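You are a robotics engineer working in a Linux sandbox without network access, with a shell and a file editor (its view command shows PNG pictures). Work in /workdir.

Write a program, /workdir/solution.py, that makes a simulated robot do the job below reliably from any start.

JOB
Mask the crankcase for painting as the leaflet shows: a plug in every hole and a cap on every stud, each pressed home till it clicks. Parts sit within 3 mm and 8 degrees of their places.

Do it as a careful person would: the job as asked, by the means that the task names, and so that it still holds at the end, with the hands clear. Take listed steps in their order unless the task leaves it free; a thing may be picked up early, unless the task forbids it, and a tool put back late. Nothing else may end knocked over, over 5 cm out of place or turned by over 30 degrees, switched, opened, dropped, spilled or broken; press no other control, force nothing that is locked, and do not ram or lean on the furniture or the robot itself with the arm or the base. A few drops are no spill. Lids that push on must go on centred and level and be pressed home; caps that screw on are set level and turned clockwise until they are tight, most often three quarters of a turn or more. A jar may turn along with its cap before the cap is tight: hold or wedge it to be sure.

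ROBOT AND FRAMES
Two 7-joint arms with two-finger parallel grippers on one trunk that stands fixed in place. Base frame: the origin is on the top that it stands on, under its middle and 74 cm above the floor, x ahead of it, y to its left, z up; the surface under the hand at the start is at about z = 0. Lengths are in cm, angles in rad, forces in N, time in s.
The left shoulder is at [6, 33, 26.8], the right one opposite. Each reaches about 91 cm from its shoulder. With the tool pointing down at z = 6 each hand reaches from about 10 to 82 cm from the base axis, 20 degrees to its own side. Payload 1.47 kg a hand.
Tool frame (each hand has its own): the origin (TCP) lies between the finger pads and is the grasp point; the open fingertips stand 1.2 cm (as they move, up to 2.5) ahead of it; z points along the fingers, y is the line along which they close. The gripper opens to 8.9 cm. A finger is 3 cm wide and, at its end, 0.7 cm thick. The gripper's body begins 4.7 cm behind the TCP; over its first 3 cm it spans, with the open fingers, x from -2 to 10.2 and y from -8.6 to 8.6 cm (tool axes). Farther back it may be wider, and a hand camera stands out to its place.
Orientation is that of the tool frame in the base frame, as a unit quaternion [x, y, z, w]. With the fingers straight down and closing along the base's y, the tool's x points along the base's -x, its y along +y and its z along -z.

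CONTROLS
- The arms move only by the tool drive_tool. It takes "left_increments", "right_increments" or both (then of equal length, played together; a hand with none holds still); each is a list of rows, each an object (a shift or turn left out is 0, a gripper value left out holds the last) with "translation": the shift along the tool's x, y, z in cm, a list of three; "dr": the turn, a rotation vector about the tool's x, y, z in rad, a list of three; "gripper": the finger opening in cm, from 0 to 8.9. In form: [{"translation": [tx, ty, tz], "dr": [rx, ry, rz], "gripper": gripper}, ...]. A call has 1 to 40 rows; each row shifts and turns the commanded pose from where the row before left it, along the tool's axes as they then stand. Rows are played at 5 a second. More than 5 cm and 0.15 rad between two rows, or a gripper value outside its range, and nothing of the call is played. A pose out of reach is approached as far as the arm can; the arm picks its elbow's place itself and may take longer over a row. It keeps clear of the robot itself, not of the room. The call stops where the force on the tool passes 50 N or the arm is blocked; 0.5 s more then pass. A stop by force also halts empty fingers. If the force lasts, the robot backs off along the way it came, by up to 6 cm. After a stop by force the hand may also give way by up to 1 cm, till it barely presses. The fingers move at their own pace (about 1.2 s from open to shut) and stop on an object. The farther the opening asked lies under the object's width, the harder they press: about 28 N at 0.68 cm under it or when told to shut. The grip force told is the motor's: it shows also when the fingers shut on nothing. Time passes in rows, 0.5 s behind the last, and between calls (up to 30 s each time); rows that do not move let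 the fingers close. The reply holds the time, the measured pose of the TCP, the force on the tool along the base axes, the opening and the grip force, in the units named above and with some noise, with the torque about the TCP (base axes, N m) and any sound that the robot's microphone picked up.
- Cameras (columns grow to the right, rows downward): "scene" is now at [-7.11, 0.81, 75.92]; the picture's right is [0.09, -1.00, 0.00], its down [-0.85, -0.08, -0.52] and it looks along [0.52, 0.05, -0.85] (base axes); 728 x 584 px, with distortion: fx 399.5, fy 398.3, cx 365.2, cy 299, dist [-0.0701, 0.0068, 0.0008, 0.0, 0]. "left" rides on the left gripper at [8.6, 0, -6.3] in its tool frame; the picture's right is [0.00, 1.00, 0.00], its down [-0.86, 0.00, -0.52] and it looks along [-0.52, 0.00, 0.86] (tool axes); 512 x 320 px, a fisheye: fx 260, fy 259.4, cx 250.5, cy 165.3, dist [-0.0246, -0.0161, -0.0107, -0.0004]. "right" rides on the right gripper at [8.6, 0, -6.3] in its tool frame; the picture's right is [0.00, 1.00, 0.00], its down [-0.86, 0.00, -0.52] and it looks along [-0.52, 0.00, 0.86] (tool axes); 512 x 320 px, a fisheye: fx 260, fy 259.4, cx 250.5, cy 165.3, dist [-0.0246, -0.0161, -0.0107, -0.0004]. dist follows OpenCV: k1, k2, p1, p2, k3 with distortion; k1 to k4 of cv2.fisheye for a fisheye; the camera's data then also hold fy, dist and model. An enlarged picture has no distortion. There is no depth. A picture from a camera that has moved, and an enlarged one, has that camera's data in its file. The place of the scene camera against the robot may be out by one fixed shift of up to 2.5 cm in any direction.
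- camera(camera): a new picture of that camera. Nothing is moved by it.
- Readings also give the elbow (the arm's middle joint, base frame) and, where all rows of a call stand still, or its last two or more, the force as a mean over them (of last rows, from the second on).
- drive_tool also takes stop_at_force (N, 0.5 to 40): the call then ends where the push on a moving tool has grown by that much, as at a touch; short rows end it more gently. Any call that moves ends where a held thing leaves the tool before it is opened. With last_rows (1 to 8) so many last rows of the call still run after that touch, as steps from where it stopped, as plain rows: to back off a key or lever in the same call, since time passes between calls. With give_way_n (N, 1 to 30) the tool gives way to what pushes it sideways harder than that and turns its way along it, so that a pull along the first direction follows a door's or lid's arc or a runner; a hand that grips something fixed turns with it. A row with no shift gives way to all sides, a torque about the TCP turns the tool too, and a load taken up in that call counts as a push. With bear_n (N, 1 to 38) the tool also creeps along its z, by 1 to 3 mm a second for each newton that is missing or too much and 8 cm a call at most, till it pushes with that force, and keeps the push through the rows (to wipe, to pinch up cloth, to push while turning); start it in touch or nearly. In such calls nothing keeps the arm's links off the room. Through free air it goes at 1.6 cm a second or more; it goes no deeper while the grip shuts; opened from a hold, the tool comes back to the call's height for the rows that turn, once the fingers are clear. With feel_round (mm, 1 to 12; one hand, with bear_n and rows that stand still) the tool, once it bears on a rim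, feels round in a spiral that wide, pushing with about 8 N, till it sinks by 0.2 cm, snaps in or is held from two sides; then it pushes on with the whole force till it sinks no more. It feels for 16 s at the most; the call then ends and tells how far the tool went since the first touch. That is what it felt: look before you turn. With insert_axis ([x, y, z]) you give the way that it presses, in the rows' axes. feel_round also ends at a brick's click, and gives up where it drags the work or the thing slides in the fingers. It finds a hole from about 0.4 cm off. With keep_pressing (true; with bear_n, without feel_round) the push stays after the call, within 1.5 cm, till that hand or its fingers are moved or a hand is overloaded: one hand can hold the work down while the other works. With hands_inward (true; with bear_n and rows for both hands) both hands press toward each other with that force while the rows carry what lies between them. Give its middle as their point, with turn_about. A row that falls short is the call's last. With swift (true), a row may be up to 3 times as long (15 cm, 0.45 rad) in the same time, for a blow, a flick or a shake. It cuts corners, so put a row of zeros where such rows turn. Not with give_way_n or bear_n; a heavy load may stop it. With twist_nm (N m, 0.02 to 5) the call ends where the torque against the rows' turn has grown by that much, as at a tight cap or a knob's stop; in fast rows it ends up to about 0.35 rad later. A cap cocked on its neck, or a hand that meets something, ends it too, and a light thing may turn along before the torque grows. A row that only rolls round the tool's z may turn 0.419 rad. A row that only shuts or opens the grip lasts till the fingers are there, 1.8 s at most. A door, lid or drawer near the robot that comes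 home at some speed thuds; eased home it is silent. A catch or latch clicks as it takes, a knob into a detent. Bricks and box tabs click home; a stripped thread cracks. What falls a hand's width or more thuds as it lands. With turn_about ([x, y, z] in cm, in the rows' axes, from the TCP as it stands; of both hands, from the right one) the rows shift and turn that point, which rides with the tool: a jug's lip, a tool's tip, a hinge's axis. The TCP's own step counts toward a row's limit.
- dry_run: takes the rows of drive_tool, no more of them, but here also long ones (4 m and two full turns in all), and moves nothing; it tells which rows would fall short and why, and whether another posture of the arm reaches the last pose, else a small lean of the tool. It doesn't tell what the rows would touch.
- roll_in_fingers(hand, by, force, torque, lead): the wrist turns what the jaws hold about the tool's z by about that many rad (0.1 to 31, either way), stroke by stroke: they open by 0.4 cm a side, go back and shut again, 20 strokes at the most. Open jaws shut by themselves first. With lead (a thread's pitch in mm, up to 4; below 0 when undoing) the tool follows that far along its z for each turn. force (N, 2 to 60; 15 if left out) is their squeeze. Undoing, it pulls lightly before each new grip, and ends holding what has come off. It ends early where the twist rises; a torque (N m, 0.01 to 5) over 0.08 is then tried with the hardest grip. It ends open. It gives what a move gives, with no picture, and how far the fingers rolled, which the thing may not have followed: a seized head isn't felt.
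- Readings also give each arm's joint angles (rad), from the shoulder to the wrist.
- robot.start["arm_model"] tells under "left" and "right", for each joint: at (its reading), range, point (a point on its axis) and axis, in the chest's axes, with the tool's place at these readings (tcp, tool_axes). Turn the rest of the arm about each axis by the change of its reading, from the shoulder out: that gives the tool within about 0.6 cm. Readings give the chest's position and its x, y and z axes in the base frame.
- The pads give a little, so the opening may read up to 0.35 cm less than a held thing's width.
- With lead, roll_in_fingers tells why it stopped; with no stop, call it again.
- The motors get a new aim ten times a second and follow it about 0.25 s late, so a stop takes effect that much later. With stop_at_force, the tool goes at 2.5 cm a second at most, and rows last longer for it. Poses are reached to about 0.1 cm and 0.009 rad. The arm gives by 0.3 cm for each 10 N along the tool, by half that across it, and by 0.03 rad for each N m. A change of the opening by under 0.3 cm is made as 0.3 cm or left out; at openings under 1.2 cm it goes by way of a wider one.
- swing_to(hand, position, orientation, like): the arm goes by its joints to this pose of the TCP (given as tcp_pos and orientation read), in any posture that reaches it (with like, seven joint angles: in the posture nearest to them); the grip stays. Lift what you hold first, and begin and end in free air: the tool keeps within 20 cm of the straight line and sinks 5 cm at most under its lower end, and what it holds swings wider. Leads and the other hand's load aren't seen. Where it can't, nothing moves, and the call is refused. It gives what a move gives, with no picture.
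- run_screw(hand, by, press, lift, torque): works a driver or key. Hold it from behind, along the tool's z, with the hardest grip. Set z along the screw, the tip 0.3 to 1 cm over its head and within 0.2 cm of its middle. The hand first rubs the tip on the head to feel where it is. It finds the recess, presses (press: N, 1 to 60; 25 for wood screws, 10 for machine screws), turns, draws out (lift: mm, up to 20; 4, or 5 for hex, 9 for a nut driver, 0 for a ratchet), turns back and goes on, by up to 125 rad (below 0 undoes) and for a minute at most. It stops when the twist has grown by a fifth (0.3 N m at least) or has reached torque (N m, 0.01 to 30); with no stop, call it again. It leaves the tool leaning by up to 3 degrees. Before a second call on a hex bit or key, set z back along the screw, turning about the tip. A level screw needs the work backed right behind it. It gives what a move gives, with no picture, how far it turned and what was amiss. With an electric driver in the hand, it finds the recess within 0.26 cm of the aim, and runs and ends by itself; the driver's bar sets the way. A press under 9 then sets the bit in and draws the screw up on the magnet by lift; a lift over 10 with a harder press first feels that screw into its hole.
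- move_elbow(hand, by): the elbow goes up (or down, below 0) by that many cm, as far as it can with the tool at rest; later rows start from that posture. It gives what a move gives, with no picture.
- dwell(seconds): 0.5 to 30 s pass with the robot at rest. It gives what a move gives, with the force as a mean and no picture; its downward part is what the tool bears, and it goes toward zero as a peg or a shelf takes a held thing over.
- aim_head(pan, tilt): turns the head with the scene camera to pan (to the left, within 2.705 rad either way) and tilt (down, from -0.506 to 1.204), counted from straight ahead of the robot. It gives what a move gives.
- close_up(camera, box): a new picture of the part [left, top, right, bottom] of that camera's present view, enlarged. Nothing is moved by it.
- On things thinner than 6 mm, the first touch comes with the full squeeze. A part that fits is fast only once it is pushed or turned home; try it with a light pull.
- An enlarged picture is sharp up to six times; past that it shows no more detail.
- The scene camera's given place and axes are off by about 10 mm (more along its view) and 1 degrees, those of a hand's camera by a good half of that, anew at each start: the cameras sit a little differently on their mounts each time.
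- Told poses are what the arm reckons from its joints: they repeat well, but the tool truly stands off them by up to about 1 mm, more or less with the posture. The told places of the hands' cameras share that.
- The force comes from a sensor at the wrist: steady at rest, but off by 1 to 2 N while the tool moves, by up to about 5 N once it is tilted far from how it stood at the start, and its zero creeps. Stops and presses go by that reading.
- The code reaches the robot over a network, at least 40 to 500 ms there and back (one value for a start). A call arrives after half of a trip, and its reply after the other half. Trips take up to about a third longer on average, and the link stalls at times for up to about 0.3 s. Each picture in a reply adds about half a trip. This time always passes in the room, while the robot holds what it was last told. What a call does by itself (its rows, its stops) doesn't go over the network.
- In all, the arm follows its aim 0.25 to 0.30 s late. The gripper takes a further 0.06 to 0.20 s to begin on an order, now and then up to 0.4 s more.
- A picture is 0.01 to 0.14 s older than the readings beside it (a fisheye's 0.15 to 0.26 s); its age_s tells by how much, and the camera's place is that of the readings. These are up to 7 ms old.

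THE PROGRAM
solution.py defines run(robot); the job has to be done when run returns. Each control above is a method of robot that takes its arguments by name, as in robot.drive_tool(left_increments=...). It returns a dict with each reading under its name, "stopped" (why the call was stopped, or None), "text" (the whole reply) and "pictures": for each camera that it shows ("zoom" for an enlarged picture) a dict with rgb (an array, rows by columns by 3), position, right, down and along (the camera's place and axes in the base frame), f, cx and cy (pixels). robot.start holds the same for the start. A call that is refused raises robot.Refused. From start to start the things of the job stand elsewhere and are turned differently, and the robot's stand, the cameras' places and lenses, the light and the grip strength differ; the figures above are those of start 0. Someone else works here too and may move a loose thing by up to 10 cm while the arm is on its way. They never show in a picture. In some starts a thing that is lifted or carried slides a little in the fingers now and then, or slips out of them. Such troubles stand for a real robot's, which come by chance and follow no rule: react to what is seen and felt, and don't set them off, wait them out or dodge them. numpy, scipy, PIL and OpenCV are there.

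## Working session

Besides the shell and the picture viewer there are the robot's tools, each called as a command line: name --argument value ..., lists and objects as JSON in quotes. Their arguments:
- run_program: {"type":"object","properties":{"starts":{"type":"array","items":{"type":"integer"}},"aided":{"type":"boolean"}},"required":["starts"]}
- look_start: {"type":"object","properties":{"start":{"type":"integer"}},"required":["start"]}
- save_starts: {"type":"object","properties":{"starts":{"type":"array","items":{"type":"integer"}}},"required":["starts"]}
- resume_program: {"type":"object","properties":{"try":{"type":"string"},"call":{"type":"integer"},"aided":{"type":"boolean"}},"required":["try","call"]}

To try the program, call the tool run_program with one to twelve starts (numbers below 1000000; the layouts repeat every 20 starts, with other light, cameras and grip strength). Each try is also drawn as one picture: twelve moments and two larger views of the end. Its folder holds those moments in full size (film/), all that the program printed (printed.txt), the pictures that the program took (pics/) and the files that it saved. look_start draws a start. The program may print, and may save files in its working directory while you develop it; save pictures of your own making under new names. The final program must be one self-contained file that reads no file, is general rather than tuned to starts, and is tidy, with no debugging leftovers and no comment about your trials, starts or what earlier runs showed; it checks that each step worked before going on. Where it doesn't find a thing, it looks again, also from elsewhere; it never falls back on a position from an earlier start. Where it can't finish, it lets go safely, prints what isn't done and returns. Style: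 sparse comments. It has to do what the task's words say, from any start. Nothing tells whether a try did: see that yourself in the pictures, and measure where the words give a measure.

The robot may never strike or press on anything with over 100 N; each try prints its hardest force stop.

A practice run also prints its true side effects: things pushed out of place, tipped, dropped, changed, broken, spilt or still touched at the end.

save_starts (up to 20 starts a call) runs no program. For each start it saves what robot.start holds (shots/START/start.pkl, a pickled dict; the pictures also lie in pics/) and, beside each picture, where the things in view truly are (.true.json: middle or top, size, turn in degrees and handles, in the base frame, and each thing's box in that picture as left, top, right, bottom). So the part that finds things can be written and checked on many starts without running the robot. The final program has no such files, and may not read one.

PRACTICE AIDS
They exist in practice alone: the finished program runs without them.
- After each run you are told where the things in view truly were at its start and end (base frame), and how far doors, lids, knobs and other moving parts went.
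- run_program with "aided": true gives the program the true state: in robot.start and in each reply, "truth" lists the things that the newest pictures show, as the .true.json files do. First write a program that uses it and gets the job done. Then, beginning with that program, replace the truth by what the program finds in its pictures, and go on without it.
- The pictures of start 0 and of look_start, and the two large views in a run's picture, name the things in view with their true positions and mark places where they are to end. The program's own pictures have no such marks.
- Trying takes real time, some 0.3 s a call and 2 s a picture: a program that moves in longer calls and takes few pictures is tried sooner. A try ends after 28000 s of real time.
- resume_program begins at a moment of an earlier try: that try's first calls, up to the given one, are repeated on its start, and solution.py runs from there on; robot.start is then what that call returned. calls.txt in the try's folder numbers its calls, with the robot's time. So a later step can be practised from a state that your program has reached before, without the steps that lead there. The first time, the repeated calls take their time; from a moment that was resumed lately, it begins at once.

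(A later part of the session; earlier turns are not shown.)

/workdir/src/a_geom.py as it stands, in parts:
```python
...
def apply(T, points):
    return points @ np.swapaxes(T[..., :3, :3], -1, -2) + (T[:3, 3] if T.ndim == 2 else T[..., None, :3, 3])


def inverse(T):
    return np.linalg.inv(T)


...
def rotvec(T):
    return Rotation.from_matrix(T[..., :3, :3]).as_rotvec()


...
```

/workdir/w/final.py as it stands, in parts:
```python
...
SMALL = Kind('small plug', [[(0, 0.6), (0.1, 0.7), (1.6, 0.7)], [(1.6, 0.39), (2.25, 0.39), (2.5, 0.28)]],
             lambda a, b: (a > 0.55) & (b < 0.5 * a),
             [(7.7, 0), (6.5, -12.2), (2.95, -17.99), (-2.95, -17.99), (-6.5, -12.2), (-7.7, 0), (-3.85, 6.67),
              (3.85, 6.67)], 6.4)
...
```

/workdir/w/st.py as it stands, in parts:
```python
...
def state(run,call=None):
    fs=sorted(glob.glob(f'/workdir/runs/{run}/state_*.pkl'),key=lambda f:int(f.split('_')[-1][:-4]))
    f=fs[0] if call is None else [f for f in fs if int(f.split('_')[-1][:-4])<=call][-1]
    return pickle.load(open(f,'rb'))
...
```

```bash
cd /workdir/src; cat i_job.py x_debug.py; cat ../w/show.py ../w/st.py ../w/t24.py ../w/mock.py
```

```text
class Job(Cell):
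    def __init__(self, robot):
        super().__init__(robot)
        self.setbacks = []
        self.origin = None

    def mask(self):
        failures = 0
        while failures < 14:
            try:
                self.put_back()
                self.survey()
                kinds = [kind for kind in KINDS if self.open_seats[kind]]
                if not kinds:
                    return
                self.fill_one(kinds[0])
                failures = 0
            except (Trouble, ValueError, cv2.error) as trouble:
                print(f'Trying again: {trouble}')
                failures += 1

    def fill_one(self, kind):
        """Brings one part of this kind to a seat, by way of a free place on the board if need be."""
        if all(p.kind is not kind for p in self.loose):
            self.search(kind)
        point = min((p.middle for p in self.loose if p.kind is kind),
                    key=lambda middle: count_near(self.setbacks, middle, 2) + middle[1] / 200)
        hand = self.left if point[1] > 14 else self.right
        if count_near(self.setbacks, point, 2) % 3 == 2:
            hand = self.other(hand)
        to_seat, to_rest = true_grasps(kind)
        for _ in range(5):
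            self.setbacks.append(point)
            part = self.inspect(hand, kind, point)
            tries = count_near(self.setbacks, point, 2)
            skipped = self.rng.integers(3) if tries > 3 else 0
            seats = np.array([hand.case @ frame((*seat, kind.seat_height), -Z, X) for seat in self.open_seats[kind]])
            plan = skipped < 1 and self.plan(hand, part, to_seat, seats, np.zeros(len(seats)))
            if plan:
                self.pick(hand, part, plan[0])
                self.insert(hand, plan[1])
                self.setbacks.pop()
                return
            plan = (skipped < 2 and self.plan(hand, part, to_rest, *self.resting_places(hand, part, kind.rests))
                    or self.rough_plan(hand, part))
            if not plan:
                self.clear_round(hand, part)
                raise Trouble(f'the {kind.name} is hemmed in')
            self.pick(hand, part, plan[0])
            point, hand = self.lay_down(hand, plan[1]), self.right
            self.setbacks.pop()
        raise Trouble(f'the {kind.name} does not lie as it should')

    def plan(self, hand, part, grasps, places, place_costs):
        """The best way to take the part and, in the same grasp, to have it at one of the places; or None."""
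        self.loose.remove(part)
        solids = self.solids() + [cylinder(pose(h.points[0]), 7.5, -30, 8) for h in self.hands]
        self.loose.append(part)
        T = frame(part.T[:3, 3], part.T[:3, 2], Z + 0.01 * X)
        costs = grasps.cost + grasps.later
        if count_near(self.setbacks, part.middle, 2) > 1:
            costs = costs + self.rng.uniform(0, 0.7, len(costs))
        puts, plans = {}, []
        for pick in options(hand, grasps.G, grasps.width, costs, T[None], np.zeros(1), solids):
            n, pick.least = [pick.grasp], max(pick.width - grasps.slack, 0.45)
            if pick.grasp not in puts and len(puts) < (3 if plans else 8):
                puts[pick.grasp] = options(hand, grasps.G[n], grasps.width[n], -grasps.later[n], places, place_costs, solids, 0)
            plans += [(pick, put) for put in puts.get(pick.grasp, [])]
        return min(plans, key=lambda p: p[0].cost + p[1].cost + 0.15 * np.abs(p[0].q - p[1].q).sum(), default=None)

    def rough_plan(self, hand, part):
        return self.plan(hand, part, rough_grasps(part.kind), *self.resting_places(hand, part, [(part.tilt, 0)]))

    def clear_round(self, hand, part):
        """Moves one of the part's close neighbours to a free place."""
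        for other in self.loose[:]:
            near = other is not part and other.error is not None and np.linalg.norm(other.middle - part.middle) < 5
            plan = near and self.rough_plan(hand, other)
            if plan:
                self.pick(hand, other, plan[0])
                self.lay_down(hand, plan[1])
                return

    def resting_places(self, hand, part, rests):
        """Poses on the free board from which the right hand can take the part well, and their costs."""
        if self.stages is None:
            spots = apply(self.board, grid(*(np.arange(5 - h, h - 4, 4.5) for h in self.half), [BOARD_TOP]))
            spots = spots[(clearance(self.floors[2:], spots[:, None], np.zeros(1), 6) > 4) & (spots[:, 1] < 12)]
            rows = grid(range(len(spots)), np.arange(12) * np.pi / 6)
            tools = np.array([frame(spots[int(n)] + 1.7 * Z, -Z, heading(a)) @ pose(turn=Y * 0.92) for n, a in rows])
            q, index = self.right.postures(tools)
            gaps = self.right.room(q, BODY_BALLS, self.floors + self.bounds + COLUMN)
            costs = np.full(len(rows), np.inf)
            np.minimum.at(costs, index[gaps > 1.2], (self.right.strain(q, 0) + 0.6 * (3 - gaps))[gaps > 1.2])
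            self.stages = spots[rows[:, 0].astype(int)], rows[:, 1], tools, costs
        spots, angles, tools, costs = self.stages
        kind = part.kind
        things = [s for p in self.loose + self.seated if p is not part for s in p.solids()]
        gaps = np.minimum(clearance(things + self.floors[2:], spots[:, None] + Z, np.zeros(1), 6) - kind.radius - 1.5,
                          clearance(things, apply(tools, BODY_BALLS[:, :3]), BODY_BALLS[:, 3]))
        costs = (costs + 0.5 * np.maximum(3 - gaps, 0) + 0.015 * np.linalg.norm(spots - part.middle, axis=1)
                 + 0.2 * np.maximum(np.linalg.norm((spots - hand.points[0])[:, :2], axis=1) - 55, 0)
                 + count_near(self.setbacks, spots, 3))
        best = [i for i in np.argsort(costs) if gaps[i] > 1.2 and np.isfinite(costs[i])][:24]
        if not best:
            raise Trouble('the board has no free place')
        return (np.array([kind.resting(spots[i], tilt, heading(angles[i])) for i in best for tilt, _ in rests]),
                np.array([costs[i] + extra for i in best for _, extra in rests]))

    def pick(self, hand, part, way):
        kind = part.kind
        hand.grip(way.opening)
        hand.travel(way.q)
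        seen = fit_part(kind, part.T, [hand.look(part.middle, 4 + kind.radius)], (1, 1, 0, 0, 0, 1))
        if seen.error > 0.09 or np.linalg.norm(seen.middle - part.middle) > (0.6 if seen.error < 0.05 else 0.3):
            raise Trouble(f'the {kind.name} has been moved')
        change = seen.T @ inverse(part.T) if 0.3 < part.tilt < np.pi - 0.3 else pose(seen.middle - part.middle)
        tool = way.tool = change @ way.tool
        if not hand.line(backed_off(tool, 2), stop_at_force=8):
            hand.line(tool, slow=0.6, stop_at_force=5)
        if np.linalg.norm(hand.pose[:3, 3] - tool[:3, 3]) < 0.3:
            hand.grip(0)
        G = inverse(hand.pose) @ tool @ way.G
        G[1, 3] = way.G[1, 3]
        if (not way.least < hand.width < way.width + 0.2 or hand.line(backed_off(tool, 2), stop_at_force=9)
                or not way.least < hand.width < way.width + 0.2):
            self.release(hand, way.opening)
            raise Trouble(f'the fingers did not get the {kind.name}')
        hand.hold(Part(kind, G))
        self.loose.remove(part)
        self.origin = way
        self.carry(hand, hand.line, raised(hand.aim, 2.5))

    def carry(self, hand, move, goal):
        stopped = move(goal)
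        if stopped or not self.origin.least < hand.width < self.origin.width + 0.25:
            raise Trouble(f'the {hand.held.kind.name} slipped in the fingers')

    def lay_down(self, hand, way):
        """Sets the held part down; gives where it is."""
        hand.travel(way.q)
        if hand.width < 0.4:
            raise Trouble(f'the {hand.held.kind.name} slipped out of the fingers')
        if not hand.line(backed_off(way.tool, 1), stop_at_force=4):
            hand.line(raised(way.tool, -0.15), slow=1.2, stop_at_force=3)
        part = Part(hand.held.kind, hand.pose @ hand.held.T)
        self.release(hand, way.opening)
        self.loose.append(part)
        return part.middle

    @staticmethod
    def release(hand, opening):
        hand.hold(None)
        hand.grip(max(opening, hand.width + 0.4))
        hand.aim = hand.pose
        hand.line(backed_off(hand.aim, 2))
        hand.line(raised(hand.aim, 2.5))

    def insert(self, hand, way):
        kind = hand.held.kind
        self.carry(hand, hand.travel, way.q)
        home = way.tool @ way.G
        tool = home @ inverse(hand.held.T)
        entry = (STUD_TOP if kind is CAP else BOSS_TOP) - kind.seat_height + kind.length
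        snaps, unloaded, level = self.snaps, hand.force, tool[2, 3]

        def entered():
            return self.snaps > snaps or hand.pose[2, 3] < level + entry - 0.4

        if not hand.line(raised(tool, entry + 0.4), stop_at_force=6):
            hand.line(raised(tool, -0.2), slow=entry + 0.6, stop_at_force=6)
        if not entered() and hand.width > 0.4:
            self.push(hand, unloaded, 8, level + entry - 0.45)
        if not entered() and hand.width > 0.4:
            hand.line(raised(hand.pose, 0.05))
            hand.drive([{}] * 4, bear_n=10, feel_round=4, insert_axis=(-hand.pose[2, :3]).tolist())
        clicked = self.snaps > snaps or entered() and self.push(hand, unloaded, 26, level - 0.6)
        if not clicked and (not entered() or hand.width < 0.4 or (hand.force - unloaded)[2] < 4):
            hand.line(raised(tool, 4.5))
            raise Trouble(f'the {kind.name} does not find its seat')
        self.release(hand, way.opening)
        part = Part(kind, home, 0)
        self.loose.append(part)
        if not clicked and not self.press(hand, part):
            raise Trouble(f'the {kind.name} does not click home')
        self.loose.remove(part)
        self.seated.append(part)
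        self.open_seats[kind].pop(way.place)

    def push(self, hand, unloaded, most, lowest):
        """Pushes down step by step, giving way sideways; tells whether the part clicked home."""
        snaps = self.snaps
        for _ in range(18):
            force = hand.force - unloaded
            if self.snaps > snaps or force[2] > most or hand.pose[2, 3] < lowest:
                break
            aside = np.clip(0.025 * force[:2], -0.15, 0.15)
            hand.line(pose((*aside, -0.25)) @ hand.aim)
        return self.snaps > snaps

    def press(self, hand, part):
        """Presses on the part's top with the shut fingertips; tells whether it is home."""
        hand.grip(0)
        poses = [frame(part.T[:3, 3] + Z * (fingertip(0) + 3), -Z, heading(yaw)) for yaw in np.arange(12) * np.pi / 6]
        above = poses[hand.reach(poses)]
        hand.line(above)
        snaps, unloaded, level = self.snaps, hand.force, above[2, 3] - 3
        touched = hand.line(raised(above, -3.3), slow=1, stop_at_force=5)
        home = self.snaps > snaps or touched and self.push(hand, unloaded, 36, level - 0.5)
        home = home or (hand.force - unloaded)[2] > 32 and abs(hand.pose[2, 3] - level) < 0.25
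        hand.line(above)
        return home

    def put_back(self):
        """Returns a part that is still held to where it was taken, or failing that sets it down where it is."""
        for hand in self.hands:
            try:
                if hand.held and hand.width > 0.4:
                    self.lay_down(hand, self.origin)
            except Trouble:
                if hand.held and hand.width > 0.4:
                    hand.line(raised(hand.pose, -hand.pose[2, 3]), stop_at_force=3)
                    self.release(hand, self.origin.opening)
            hand.hold(None)
            if hand.width < 1.8:
                hand.grip(3)


def run(robot):
    job = Job(robot)
    try:
        job.set_up()
        job.mask()
    except Trouble as trouble:
        print(f'Stopped: {trouble}')
    try:
        job.put_back()
        for hand in job.hands:
            job.park(hand)
    except Trouble as trouble:
        print(f'The arms are not parked: {trouble}')
    missing = [f'{len(seats)} x {kind.name}' for kind, seats in job.open_seats.items() if seats]
    print('Not fitted: ' + ', '.join(missing) if missing else 'Every plug and cap is home.')


# ---- development only
import time, pickle, os, traceback
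np.set_printoptions(precision=2, suppress=True, linewidth=250)
LOG = open('log.txt', 'w', buffering=1); T0 = time.time(); CALLS = [0]; TRUTH = [[]]; VIEWS = []
def log(*a): print(f'[{CALLS[0]} {time.time()-T0:.0f}]', *a, file=LOG)
def pdesc(p):
    if p is None: return 'None'
    a = p.T[:3, 2]
    s = f'{p.kind.name} {p.middle} tilt {np.degrees(p.tilt):.0f} az {np.degrees(np.arctan2(a[1], a[0])):.0f} e {p.error if p.error is None else round(p.error,3)}'
    ts = [t for t in TRUTH[0] if t['name'] == p.kind.name]
    if ts:
        t = min(ts, key=lambda t: np.linalg.norm(t['centre'] - p.middle))
        s += f' | dtrue {p.middle - t["centre"]} tilt {t.get("tilt")}'
    return s
def odesc(o):
    a = o.G[:3, 2]
    return f'cost {o.cost:.2f} ang {np.degrees(np.arctan2(a[0], a[2])):.0f} G {o.G[:3,3]} w {o.width:.1f}/{o.opening:.1f} tool {o.tool[:3,3]} z {o.tool[:3,2]} q {o.q}'
class Proxy:
    def __init__(s, r): s.r = r; s.start = r.start; s.Refused = r.Refused
    def __getattr__(s, n):
        f = getattr(s.r, n)
        def g(**k):
            CALLS[0] += 1
            try: r = f(**k)
            except s.Refused as e: log('REFUSED', n, e); raise
            t = r.get('truth')
            if t and n == 'close_up': TRUTH[0] = t if isinstance(t, list) else t['things']
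            heard = [l for l in r['text'].split('\n') if l and not l.startswith(('stopped in', 'left j', 'right j', 'left_', 'right_', 'chest', 'head', 'clock', 'truth', 'zoom', 'picture'))] if n in ('drive_tool', 'swing_to', 'dwell') else []
            if n == 'drive_tool':
                h = 'left' if 'left_increments' in k else 'right'
                log('  drive', h[0], len(k[h + '_increments']), {a: b for a, b in k.items() if 'incr' not in a and a != 'insert_axis'}, np.array(r[h + '_tcp_pos']), 'F', np.array(r[h + '_ft_force']), 'w', r[h + '_grip_width'], r[h + '_grasp_force'], (r['stopped'] or '')[:75], heard or '')
            elif r.get('stopped') or heard: log('  ', n, r['stopped'], heard)
            return r
        return g
def wrap(cls, name, pre=None, post=None):
    f = getattr(cls, name)
    def g(s, *a, **k):
        t = time.process_time()
        if pre: pre(s, *a)
        try: r = f(s, *a, **k)
        except Trouble as e: log(name, 'TROUBLE', e); raise
        if post: post(s, r, time.process_time() - t, *a)
        return r
    setattr(cls, name, g)
def save(job, *a):
    d = {k: v for k, v in job.__dict__.items() if k in ('case', 'board', 'half', 'leaflet', 'mount', 'lens', 'stages', 'setbacks', 'blanks')}
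    d['hands'] = [(h.mount, h.case) for h in job.hands]
    d['parts'] = [[(KINDS.index(p.kind), p.T, p.error) for p in ps] for ps in (job.loose, job.seated)]
    d['open'] = [job.open_seats[k] for k in KINDS]
    d['solids'] = [[(s.T, s.z0, s.z1, [c.cell_contents for c in s.plan.__closure__ or ()], s.plan.__qualname__) for s in ss] for ss in (job.floors, job.bounds)]
    pickle.dump(d, open(f'state_{CALLS[0]}.pkl', 'wb'))
def load(job, f):
    d = pickle.load(open(f, 'rb'))
    for h, (m, c) in zip(job.hands, d.pop('hands')): h.mount, h.case = m, c
    job.loose, job.seated = [[Part(KINDS[k], T, e) for k, T, e in ps] for ps in d.pop('parts')]
    job.open_seats = dict(zip(KINDS, d.pop('open')))
    fl, bo = [[box(T, c[1], c[0]) for T, z0, z1, c, n in ss if n.startswith('box') and not (z1 == CASE_FLOOR + 0.35)] for ss in d.pop('solids')]
    job.__dict__.update(d); job.rack = fl[2:]; job.bounds = bo; job.move_case(np.eye(4)); job.last_view = job.overviews()[1]
wrap(Job, 'fill_one', lambda s, k: log('==== fill', k.name, 'clock', s.state['clock']))
wrap(Cell, 'calibrate_hand', None, lambda s, r, t, h: log('calibrated', h.side, h.case[:3, 3], rotvec(h.case) * 100, h.mount[:3, 3], f'{t:.1f}s'))
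wrap(Cell, 'set_up', None, lambda s, r, t: log('set up', s.board[:2, 3], s.half, s.mount[:3, 3], s.floors[-1].T[:3, 3], f'{t:.1f}s'))
wrap(Cell, 'survey', None, lambda s, r, t: (save(s), log('survey', f'{t:.1f}s', ' '.join(f'{p.kind.name[:2]}({p.middle[0]:.1f},{p.middle[1]:.1f})' for p in s.loose))))
wrap(Cell, 'inspect', None, lambda s, r, t, h, k, p: log('inspect', h.side, p, f'{t:.1f}s', pdesc(r), *['\n      ' + pdesc(x) for x in s.loose if x.error is not None and x is not r]))
wrap(Job, 'plan', None, lambda s, r, t, *a: log('plan', 'ROUGH' if a[2].slack > 1 else '', f'{t:.1f}s', *(['\n      ' + odesc(o) for o in r] if r else ['none'])))
_carry = Job.carry
def carry(s, hand, move, goal):
    _carry(s, hand, move, goal)
    if TRUTH[0] and np.ndim(goal) == 1:
        T = hand.pose @ hand.held.T
        close_up(hand.robot, hand.side, hand.lens, hand.pose @ hand.seat, hand.mount, apply(T, hand.held.kind.middle), 6)
        log('HELD', pdesc(Part(hand.held.kind, T)))
Job.carry = carry
_fc = follow_case
def follow_case(a, b, case):
    r = _fc(a, b, case); d = inverse(case) @ r; log(f'FOLLOW {d[0,3]:.3f} {d[1,3]:.3f} {rotvec(d)[2]*10:.3f}', 'SAME' if r is case else ''); return r
_sc = shows_colour
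def shows_colour(v, p):
    r = _sc(v, p)
    if not r: log('MISSING', pdesc(p))
    return r
wrap(Job, 'insert', lambda s, h, w: log('insert level', (w.tool @ w.G @ inverse(h.held.T))[:3, 3]))
_rw = right_way_round
def right_way_round(cap, view):
    r = _rw(cap, view); mouth = end_on(cap, view.T[:3, 3]) > 0
    circle = np.array([heading(a) for a in np.arange(24) * np.pi / 12])
    i, o = (np.median(sample(view.grey, view.project(apply(cap.T, r * circle + Z * CAP.length * mouth)))) for r in (0.2, 0.57))
    log(f'MOUTH end_on {end_on(cap, view.T[:3, 3]):.2f} ratio {i/o:.2f} flipped {r is not cap}'); return r
wrap(Hand, 'travel', None, lambda s, r, t, *q: log('  travel', s.side[0], s.pose[:3, 3], f'{t:.1f}s'))
_fit = fit_part
def fit_part(kind, T, views, *a, **k):
    r = _fit(kind, T, views, *a, **k)
    if len(views) == 1: log('  single fit', pdesc(r), 'moved', r.middle - apply(T, kind.middle))
    return r
_run = run
def run(robot):
    try:
        if os.path.exists('/workdir/resume.txt'):
            f = open('/workdir/resume.txt').read().strip()
            CALLS[0] = int(f.split('_')[-1][:-4]) - 2
            Job.set_up = lambda s: load(s, f)
        if os.path.exists('/workdir/hook.py'): exec(open('/workdir/hook.py').read(), globals())
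        _run(Proxy(robot))
    except Exception: log(traceback.format_exc()); raise
    log('END')
import sys,glob,json,numpy as np,cv2
sys.path.insert(0,'/workdir/w')
def files(run):
    d=glob.glob(f'/workdir/runs/{run}*')[0]
    calls=[int(l.split()[0]) for l in open(d+'/calls.txt') if 'close_up' in l]
    fs=sorted(glob.glob(d+'/pics/*zoom.png'),key=lambda f:int(f.split('/')[-1].split('_')[0]))
    return dict(zip(calls[-len(fs):],fs))
def pic(f):
    d=json.load(open(f[:-4]+'.json')); d['rgb']=cv2.imread(f)[...,::-1].copy(); return d
def view(f,mount=np.eye(4),z=2.5):
    from final import View
    p=pic(f); e,a=np.array(p['position']),np.array(p['along']); return View(p,mount,e+a*(z-e[2])/a[2])
def sheet(ims,cols,size,out='/workdir/w/m.png'):
    ims=[cv2.resize(i,(size,size),interpolation=cv2.INTER_AREA) for i in ims]
    while len(ims)%cols: ims.append(ims[0]*0)
    cv2.imwrite(out,np.vstack([np.hstack(ims[i:i+cols]) for i in range(0,len(ims),cols)]))
if __name__=='__main__':
    run,cols,size,kind=sys.argv[1],int(sys.argv[2]),int(sys.argv[3]),int(sys.argv[4]); F=files(run); ims=[]
    for a in sys.argv[5:]:
        back=a.count('-'); c=int(a.strip('-')); c=[k for k in F if k<=c][-1-back]
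        im=cv2.imread(F[c])
        if kind>=0:
            from final import View,KINDS
            f=view(F[c]).field(KINDS[kind]); im[np.abs(f)<.7]=(255,255,0)
        cv2.putText(im,str(c),(5,28),0,1,(255,0,255),2); ims.append(im)
    sheet(ims,cols,size)
import pickle,sys,glob,numpy as np,cv2
sys.path.insert(0,'/workdir/w')
from final import *
from show import files,pic,sheet,view
np.set_printoptions(precision=2, suppress=True, linewidth=250)
def state(run,call=None):
    fs=sorted(glob.glob(f'/workdir/runs/{run}/state_*.pkl'),key=lambda f:int(f.split('_')[-1][:-4]))
    f=fs[0] if call is None else [f for f in fs if int(f.split('_')[-1][:-4])<=call][-1]
    return pickle.load(open(f,'rb'))
def boxes(d):
    return [(T,c[1],c[0]) for ss in d['solids'] for T,z0,z1,c,n in ss if n.startswith('box') and z1 in (BOARD_TOP,RACK_TOP) or n.startswith('box') and z0==-8]
def load(job,d):
    d=dict(d)
    for h, (m, c) in zip(job.hands, d.pop('hands')): h.mount, h.case = m, c
    job.loose, job.seated = [[Part(KINDS[k], T, e) for k, T, e in ps] for ps in d.pop('parts')]
    job.open_seats = dict(zip(KINDS, d.pop('open')))
    fl, bo = [[box(T, c[1], c[0]) for T, z0, z1, c, n in ss if n.startswith('box') and not (z1 == CASE_FLOOR + 0.35)] for ss in d.pop('solids')]
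    job.__dict__.update(d); job.rack=fl[2:]; job.bounds = bo; job.move_case(np.eye(4))
def overlay(run,call,side):
    d=state(run,call); F=files(run); p=pic(F[call]); v=View(p,d['hands'][side][0]); im=p['rgb'][...,::-1].copy()
    for T,lo,hi in boxes(d):
        c=[(lo[0],lo[1]),(hi[0],lo[1]),(hi[0],hi[1]),(lo[0],hi[1]),(lo[0],lo[1])]
        for a,b in zip(c,c[1:]):
            P=apply(T,np.linspace((*a,hi[2]),(*b,hi[2]),400)); P=P[apply(inverse(v.T),P)[:,2]>2]
            for q in v.project(P):
                if v.shows(q): cv2.circle(im,tuple(q.round().astype(int).tolist()),1,(255,255,0),-1)
    cv2.putText(im,f'{call} {v.scale(np.array([*v.T[:2,3],0])+v.T[:3,2]*0):.0f}',(5,28),0,1,(255,0,255),2)
    return im
if __name__=='__main__':
    sheet([overlay('016_start2',210,0),overlay('016_start2',206,0)]+[overlay('016_start12',c,1) for c in (335,344,182,186)],3,520)
    d=state('016_start2'); print(d['board'],d['half'],boxes(d)[-1])
from st import *
from mock import Mock
import time
def odesc(o):
    a = o.G[:3, 2]
    return f'cost {o.cost:.2f} axis {a} w {o.width:.1f}/{o.opening:.1f} tool {o.tool[:3,3]} z {o.tool[:3,2]} y {o.tool[:3,1]}'
def setup(n,run,call,fix=True):
    j=Job(Mock(n)); d=state(run,call); load(j,d)
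    for h in j.hands: j.state[h.side+'_joint angles']=np.r_[PARKED,0]; j.state[h.side+'_grip_width']=3
    if fix:
        T,lo,hi=boxes(d)[-1]; j.bounds[-1]=box(pose(-0.5*X)@T,(0.55,*lo[1:]),hi)
    return j
def mk(kind,mid,t,az):
    t,az=np.radians([t,az]); return Part(kind,frame(np.array(mid,float),heading(az)*np.sin(t)-Z*np.cos(t),(.3,.7,.2))@pose(-kind.middle),0.01)
if __name__=='__main__':
  for k in KINDS:
    t=time.time(); g=rough_grasps(k); print(k.name,len(g.G),np.percentile(g.cost,[10,50,90]),f'{time.time()-t:.1f}s')
  for n,call,side,p in ((2,210,0,mk(SMALL,(48.8,-5.7,.7),90,73)),(12,335,1,mk(SMALL,(28.39,30.75,1.9),90,-34)),(12,349,1,mk(SMALL,(30.61,40.01,1.25),180,0))):
    j=setup(n,f'016_start{n}',call); j.loose=[q for q in j.loose if np.linalg.norm(q.middle-p.middle)>1.5]+[p]; h=j.hands[side]
    t=time.time(); r=j.plan(h,p,rough_grasps(p.kind),*j.resting_places(h,p,[(p.tilt,0)])); print(n,call,f'{time.time()-t:.1f}s',*(['\n  '+odesc(o) for o in r] if r else [None]))
import sys,pickle,time
sys.path.insert(0,'/workdir/w')
from final import *
np.set_printoptions(precision=2,suppress=True,linewidth=220)
class Mock:
    class Refused(Exception): pass
    def __init__(s,n):
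        s.start=pickle.load(open(f'/workdir/shots/{n}/start.pkl','rb')); s.s=dict(s.start); s.n=0
    def camera(s,camera): return s.start
    def swing_to(s,hand,position,orientation,like):
        s.n+=1; s.s=dict(s.s); s.s.update({hand+'_tcp_pos':position,hand+'_orientation':orientation,hand+'_joint angles':like}); return s.s
```

```bash
cd /workdir/w; sed -i "s|d=glob.glob(f'/workdir/runs/{run}\*')\[0\]|d=f'/workdir/runs/{run}'|" show.py; python3 show.py 017_start1 4 400 0 113- 113 535- 535 561- 561 591- 591; grep -n "inspect\|TROUBLE\|left the tool" ../runs/017_start1/log.txt | cut -c1-220 | head -70
```

```text
28:[86 63] inspect right [ 43.09 -19.37   2.1 ] 0.7s small plug [ 43.42 -19.39   1.9 ] tilt 90 az 4 e 0.018 | dtrue [0.02 0.01 0.  ] tilt 90
41:[98 71]    swing_to stopped (right hand): the held thing left the tool; the commanded pose is now the measured one ['stopped (right hand): the held thing left the tool; the commanded pose is now the measured one']
42:[98 71] travel TROUBLE stopped (right hand): the held thing left the tool; the commanded pose is now the measured one
43:[98 71] insert TROUBLE stopped (right hand): the held thing left the tool; the commanded pose is now the measured one
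44:[98 71] fill_one TROUBLE stopped (right hand): the held thing left the tool; the commanded pose is now the measured one
52:[113 81] inspect right [ 47.45 -10.77   2.1 ] 1.2s small plug [ 48.24 -10.86   0.9 ] tilt 107 az 88 e 0.036 | dtrue [ 0.04 -0.06  0.2 ] tilt 90
56:[113 83] fill_one TROUBLE the small plug is hemmed in
63:[127 93] inspect right [32.01  9.69  2.1 ] 0.9s small plug [32.26  9.62  1.9 ] tilt 90 az -23 e 0.03 | dtrue [-0.04 -0.08  0.  ] tilt 90 
85:[149 113] inspect right [42.62  6.95  1.93] 0.9s small plug [42.44  6.9   1.9 ] tilt 90 az -60 e 0.01 | dtrue [-0.06  0.    0.  ] tilt 90 
117:[187 144] inspect right [26.88  9.65  2.1 ] 0.7s small plug [27.14  9.73  1.9 ] tilt 90 az 25 e 0.021 | dtrue [ 0.04 -0.07  0.  ] tilt 90
138:[209 162] inspect right [20.09 11.39  1.85] 0.6s small plug [19.99 11.37  1.9 ] tilt 90 az 179 e 0.009 | dtrue [-0.01 -0.03  0.  ] tilt 90
168:[246 192] inspect right [45.78 10.81  2.1 ] 0.6s small plug [45.56 10.78  1.9 ] tilt 90 az -168 e 0.022 | dtrue [-0.04 -0.02  0.  ] tilt 90
189:[269 209] inspect right [20.05 11.36  1.92] 0.6s small plug [20.02 11.35  1.9 ] tilt 90 az -150 e 0.016 | dtrue [ 0.02 -0.05  0.  ] tilt 90
219:[305 241] inspect left [45.4 16.9  2.1] 1.4s small plug [45.23 16.88  1.9 ] tilt 90 az -151 e 0.027 | dtrue [-0.07 -0.02  0.  ] tilt 90 
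242:[333 265] inspect right [42.6   6.83  1.85] 1.0s small plug [42.58  6.83  1.9 ] tilt 90 az -60 e 0.014 | dtrue [-0.02 -0.07  0.  ] tilt 90 
272:[371 302] inspect left [41.38 21.19  2.1 ] 1.7s small plug [41.45 21.46  1.9 ] tilt 90 az 96 e 0.024 | dtrue [-0.05  0.06  0.  ] tilt 90 
305:[412 337] inspect left [32.86 22.27  2.1 ] 1.6s small plug [32.92 22.51  1.9 ] tilt 90 az 86 e 0.019 | dtrue [0.02 0.01 0.  ] tilt 90 
337:[454 372] inspect left [31.64 28.33  2.1 ] 1.6s small plug [31.85 28.59  1.9 ] tilt 90 az 37 e 0.019 | dtrue [-0.05 -0.01  0.  ] tilt 90 
360:[483 393] inspect right [42.58  6.86  1.95] 1.0s small plug [42.58  6.81  1.9 ] tilt 90 az -60 e 0.015 | dtrue [-0.02  0.01  0.  ] tilt 90 
390:[521 422] inspect right [ 47.44 -10.77   2.1 ] 0.8s small plug [ 48.29 -10.83   0.7 ] tilt 90 az 90 e 0.042 | dtrue [ 0.09 -0.03  0.  ] tilt 90
394:[521 422] fill_one TROUBLE the small plug is hemmed in
401:[535 431] inspect TROUBLE it is not where it seemed to be
402:[535 431] fill_one TROUBLE it is not where it seemed to be
409:[549 442] inspect right [ 47.44 -10.75   2.1 ] 1.2s small plug [ 48.25 -10.81   0.7 ] tilt 90 az 88 e 0.041 | dtrue [ 0.05 -0.01  0.  ] tilt 90
413:[549 443] fill_one TROUBLE the small plug is hemmed in
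420:[561 453] inspect TROUBLE it is not where it seemed to be
421:[561 453] fill_one TROUBLE it is not where it seemed to be
428:[575 464] inspect left [ 47.45 -10.76   2.1 ] 1.1s small plug [ 48.26 -10.85   0.89] tilt 87 az 89 e 0.016 | dtrue [ 0.06 -0.05  0.19] tilt 90
430:[575 464] fill_one TROUBLE the small plug is hemmed in
437:[591 476] inspect TROUBLE it is not where it seemed to be
438:[591 476] fill_one TROUBLE it is not where it seemed to be
445:[606 486] inspect TROUBLE it is not where it seemed to be
446:[606 486] fill_one TROUBLE it is not where it seemed to be
453:[621 497] inspect left [ 47.45 -10.76   2.1 ] 0.8s small plug [ 48.23 -10.83   0.84] tilt 91 az 88 e 0.038 | dtrue [ 0.03 -0.03  0.14] tilt 90
457:[621 498] fill_one TROUBLE the small plug is hemmed in
464:[635 507] inspect right [ 47.45 -10.76   2.1 ] 0.8s small plug [ 48.26 -10.82   0.7 ] tilt 90 az 90 e 0.041 | dtrue [ 0.06 -0.02  0.  ] tilt 90
467:[635 507] fill_one TROUBLE the small plug is hemmed in
474:[648 517] inspect TROUBLE it is not where it seemed to be
475:[648 517] fill_one TROUBLE it is not where it seemed to be
482:[662 528] inspect left [ 47.44 -10.76   2.1 ] 1.5s small plug [ 48.28 -10.81   0.7 ] tilt 90 az 89 e 0.041 | dtrue [ 0.08 -0.01  0.  ] tilt 90
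486:[662 529] fill_one TROUBLE the small plug is hemmed in
493:[676 540] inspect right [ 47.45 -10.76   2.1 ] 1.2s small plug [ 48.26 -10.81   0.7 ] tilt 90 az 89 e 0.042 | dtrue [ 0.06 -0.01  0.  ] tilt 90
497:[676 540] fill_one TROUBLE the small plug is hemmed in
504:[688 550] inspect right [ 47.44 -10.76   2.1 ] 1.1s small plug [ 48.28 -10.83   0.7 ] tilt 90 az 90 e 0.039 | dtrue [ 0.08 -0.03  0.  ] tilt 90
508:[688 550] fill_one TROUBLE the small plug is hemmed in
515:[701 559] inspect TROUBLE it is not where it seemed to be
516:[701 559] fill_one TROUBLE it is not where it seemed to be
```

View /workdir/w/m.png

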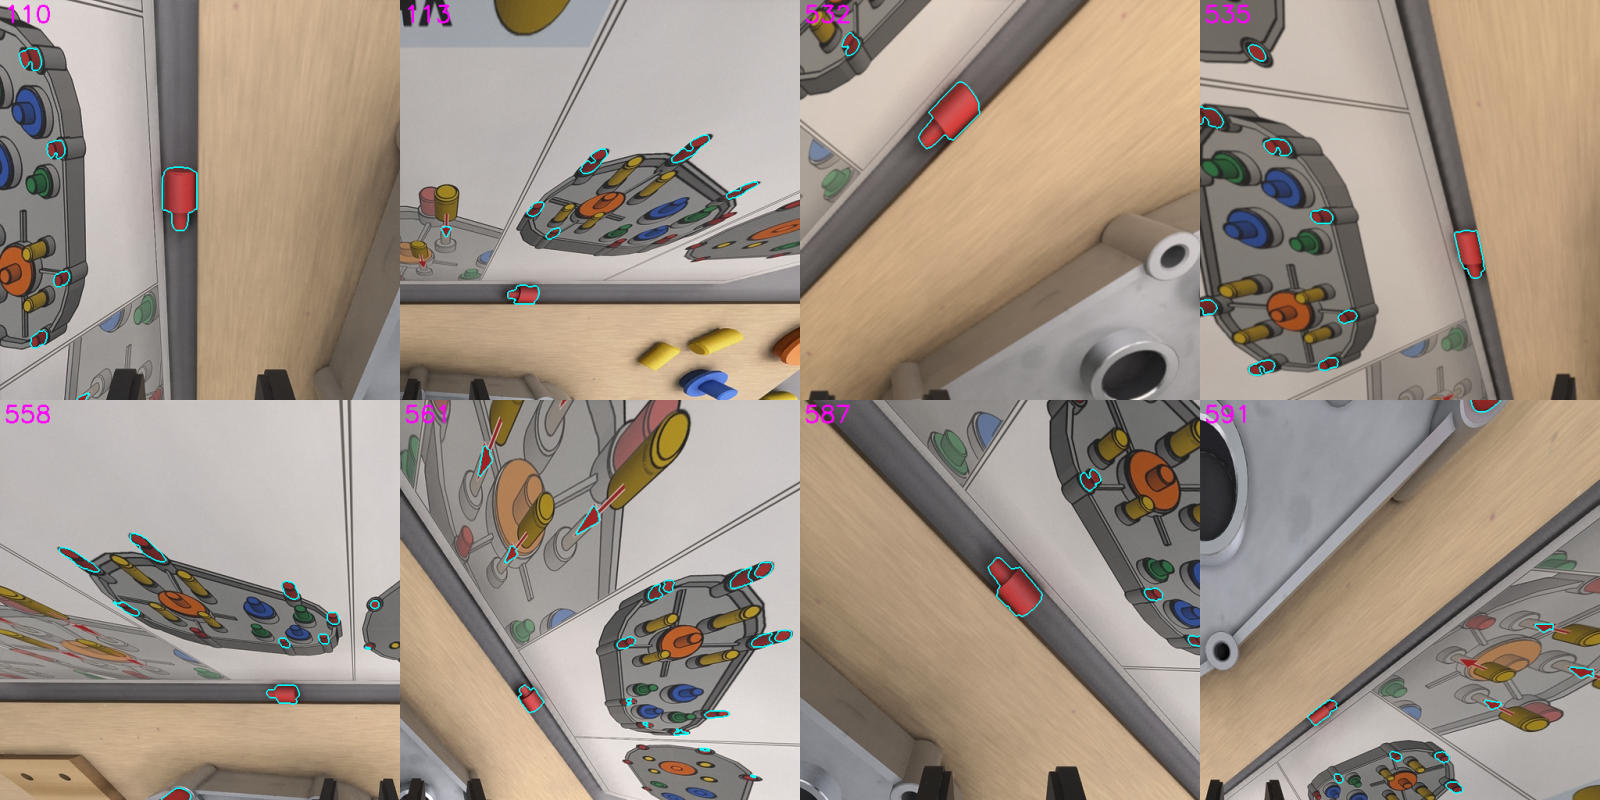

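```bash
cd /workdir/w; cat > t26.py <<'E'
from st import *
import os
for r in sorted(os.listdir('../runs')):
    if r[:3] in ('016','017'):
        d=state(r); B=inverse(d['board'])
        print(r, 'board',d['board'][:2,3],'yaw %.2f'%rotvec(d['board'])[2],'half',d['half'],'leaf',apply(B,d['leaflet'])[[0,2],1],'foot x %.2f'%(apply(B,d['leaflet'])[0,0]-d['half'][0]),'case',apply(B,d['case'][:3,3])[:2], 'maxx %.1f'%(d['half'][0]-apply(B@d['case'],np.c_[SMALL.seats,np.zeros(8)])[:,0].max()))
E
python3 t26.py; cat t25.py; sed -n 25,45p ../runs/017_start1/log.txt | cut -c1-260
```

```text
016_start12 board [31.28  2.93] yaw 0.00 half [16.2  36.08] leaf [-22.93  19.52] foot x 2.75 case [1.22 5.6 ] maxx 7.3
016_start17 board [31.35 -2.  ] yaw 0.00 half [16.28 36.08] leaf [-23.83  18.62] foot x 2.85 case [1.15 5.6 ] maxx 7.4
016_start18 board [31.35 -2.05] yaw 0.00 half [16.28 36.08] leaf [-21.28  21.17] foot x 2.25 case [1.14 5.6 ] maxx 7.4
016_start2 board [31.43 -1.96] yaw 0.00 half [16.2  36.08] leaf [-23.38  19.07] foot x 3.05 case [1.09 5.6 ] maxx 7.4
016_start3 board [31.35 -2.06] yaw 0.00 half [16.28 36.08] leaf [-22.93  19.52] foot x 3.05 case [1.14 5.6 ] maxx 7.4
016_start8 board [ 36.32 -12.05] yaw -0.00 half [16.25 36.04] leaf [-21.24  21.21] foot x 2.35 case [1.18 5.61] maxx 7.4
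017_start1 board [31.35 -7.04] yaw 0.00 half [16.28 36.08] leaf [-21.13  21.17] foot x 1.95 case [1.14 5.6 ] maxx 7.4
017_start10 board [31.35 -1.99] yaw 0.00 half [16.28 36.08] leaf [-21.13  21.17] foot x 1.95 case [1.11 5.6 ] maxx 7.5
017_start11 board [31.43 -2.1 ] yaw 0.00 half [16.2  36.08] leaf [-19.63  22.67] foot x 2.35 case [1.15 5.6 ] maxx 7.4
017_start12 board [31.28  2.94] yaw 0.00 half [16.2  36.08] leaf [-22.93  19.37] foot x 2.45 case [1.23 5.6 ] maxx 7.3
017_start13 board [36.25 -6.99] yaw -0.00 half [16.24 36.06] leaf [-22.31  19.84] foot x 2.55 case [1.18 5.59] maxx 7.4
017_start14 board [36.3  -7.01] yaw 0.00 half [16.28 36.08] leaf [-19.48  22.82] foot x 2.55 case [1.2 5.6] maxx 7.4
017_start16 board [31.28 -2.04] yaw 0.00 half [16.2  36.08] leaf [-19.33  22.97] foot x 2.95 case [1.17 5.6 ] maxx 7.3
017_start19 board [36.38 -6.99] yaw 0.00 half [16.2  36.08] leaf [-19.93  22.22] foot x 2.75 case [1.18 5.6 ] maxx 7.3
017_start2 board [31.43 -1.95] yaw 0.00 half [16.2  36.08] leaf [-23.23  19.07] foot x 2.65 case [1.08 5.6 ] maxx 7.4
017_start4 board [36.3  -6.96] yaw 0.00 half [16.28 36.08] leaf [-22.63  19.67] foot x 2.95 case [1.25 5.6 ] maxx 7.3
017_start5 board [31.28 -1.98] yaw 0.00 half [16.2  36.08] leaf [-21.13  21.17] foot x 2.05 case [1.19 5.6 ] maxx 7.3
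017_start7 board [31.28 -2.08] yaw 0.00 half [16.2  36.08] leaf [-19.33  22.97] foot x 3.05 case [1.2 5.6] maxx 7.3
from t24 import *
from multiprocessing import Pool
def job(a):
    n,seed=a; rng=np.random.default_rng(seed); j=setup(n,f'016_start{n}',10000); j.loose=[]; out=[]
    walls_=j.floors[1:]+[j.bounds[-1]]
    while len(out)<25:
        kind=[SMALL,SMALL,SMALL,CAP,CAP,MEDIUM,LARGE,WIDE][rng.integers(8)]
        tilt=rng.choice([kind.lying]*4+([np.pi] if kind is SMALL else [0,np.pi]))
        p=apply(j.board,np.r_[rng.uniform(-1,1,2)*(j.half+4),0])
        p[2]=max(s.z1 for s in j.floors if s.distance(np.array([p[0],p[1],s.z1]))<=0)
        if p[2] not in (0,BOARD_TOP,CASE_FLOOR): continue
        T=kind.resting(p,tilt,heading(rng.uniform(0,6.28))); S=apply(T,kind.surface)
        ws=[s for s in walls_ if s.z1>p[2]+.01 or s.z1==0]
        g=[s.distance(S).min() for s in ws]
        if not 0<min(g)<0.15: continue
        part=Part(kind,T,.01); j.loose=[part]; res=None; w=ws[int(np.argmin(g))]
        where='leaflet' if w.z1==0 else 'board' if w.z1==BOARD_TOP else 'rack' if w.z1==RACK_TOP else 'on case' if p[2]>3 else 'case'
        if w.z1==BOARD_TOP and j.bounds[-1].distance(part.middle)<3: where='trench'
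        t=time.time(); hs=[j.left,j.right] if p[1]>14 else [j.right,j.left]
        for k,h in enumerate(hs):
            r=j.plan(h,part,true_grasps(kind)[1],*j.resting_places(h,part,kind.rests)); res=r and 'true'
            if not r: r=j.plan(h,part,rough_grasps(kind),*j.resting_places(h,part,[(part.tilt,0)])); res=r and 'rough'
            if r: break
        out.append((kind.name,where,round(np.degrees(tilt)),res,k,r and round(r[0].cost,1),part.middle.round(1).tolist(),round(float(np.degrees(np.arctan2(T[1,2],T[0,2])))),n,round(time.time()-t)))
    return out
if __name__=='__main__':
    R=sum(Pool(2).map(job,[(2,1),(12,2),(8,3),(17,4),(3,5),(18,6)]),[])
    import collections
    for k,v in sorted(collections.Counter((r[1],str(r[3])) for r in R).items()): print(k,v)
    for r in R:
        if not r[3]: print(r)
    print(max(r[-1] for r in R))
[78 58] ==== fill small plug clock 99.9
[81 60]   travel r [ 46.42 -11.64  12.33] 0.0s
[84 61]   travel r [ 36.41 -15.29  10.58] 0.0s
[86 63] inspect right [ 43.09 -19.37   2.1 ] 0.7s small plug [ 43.42 -19.39   1.9 ] tilt 90 az 4 e 0.018 | dtrue [0.02 0.01 0.  ] tilt 90
[86 64] plan  0.3s 
      cost 4.76 ang 45 G [-1.49  0.    1.93] w 1.4/2.6 tool [ 41.86 -19.5    4.31] z [ 0.71  0.05 -0.71] q [ 0.12 -0.15  0.25  2.75 -2.43  0.29  2.69] 
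      cost 0.96 ang 45 G [-1.49  0.    1.93] w 1.4/2.6 tool [28.02  7.57  6.71] z [ 0.18 -0.68 -0.71] q [ 1.09  0.66  0.25  1.54 -0.49  1.7  -0.36]
[87 64]   drive r 2 {} [ 36.42 -15.29  10.59] F [ 0.1 -0.2  0.6] w 2.59 0.0  
[90 66]   travel r [ 41.86 -19.52   8.8 ] 0.0s
[92 67]   single fit small plug [ 43.46 -19.39   1.9 ] tilt 90 az 4 e 0.007 | dtrue [0.06 0.01 0.  ] tilt 90 moved [ 0.04 -0.    0.  ]
[93 68]   drive r 2 {'stop_at_force': 8} [ 41.89 -19.43   6.31] F [ 0.9 -0.3  0.4] w 2.59 0.2  
[94 68]   drive r 7 {'stop_at_force': 5} [ 41.89 -19.47   4.29] F [ 1.  -0.1  0.2] w 2.59 0.0  
[95 69]   drive r 2 {} [ 41.89 -19.48   4.29] F [1.  0.  0.5] w 1.35 27.8  
[96 70]   drive r 2 {'stop_at_force': 9} [ 41.86 -19.49   6.33] F [ 1.  -0.2  0. ] w 1.35 27.6  
[97 71]   drive r 2 {} [ 41.92 -19.5    8.83] F [ 1.  -0.3  0.5] w 1.35 28.1  
[97 71] insert level [28.03  7.55  6.72]
[98 71]    swing_to stopped (right hand): the held thing left the tool; the commanded pose is now the measured one ['stopped (right hand): the held thing left the tool; the commanded pose is now the measured one']
[98 71] travel TROUBLE stopped (right hand): the held thing left the tool; the commanded pose is now the measured one
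[98 71] insert TROUBLE stopped (right hand): the held thing left the tool; the commanded pose is now the measured one
[98 71] fill_one TROUBLE stopped (right hand): the held thing left the tool; the commanded pose is now the measured one
[99 72]   drive r 2 {} [46.31 -9.03 15.18] F [ 1.3 -0.2  0.4] w 3.0 0.1  
```

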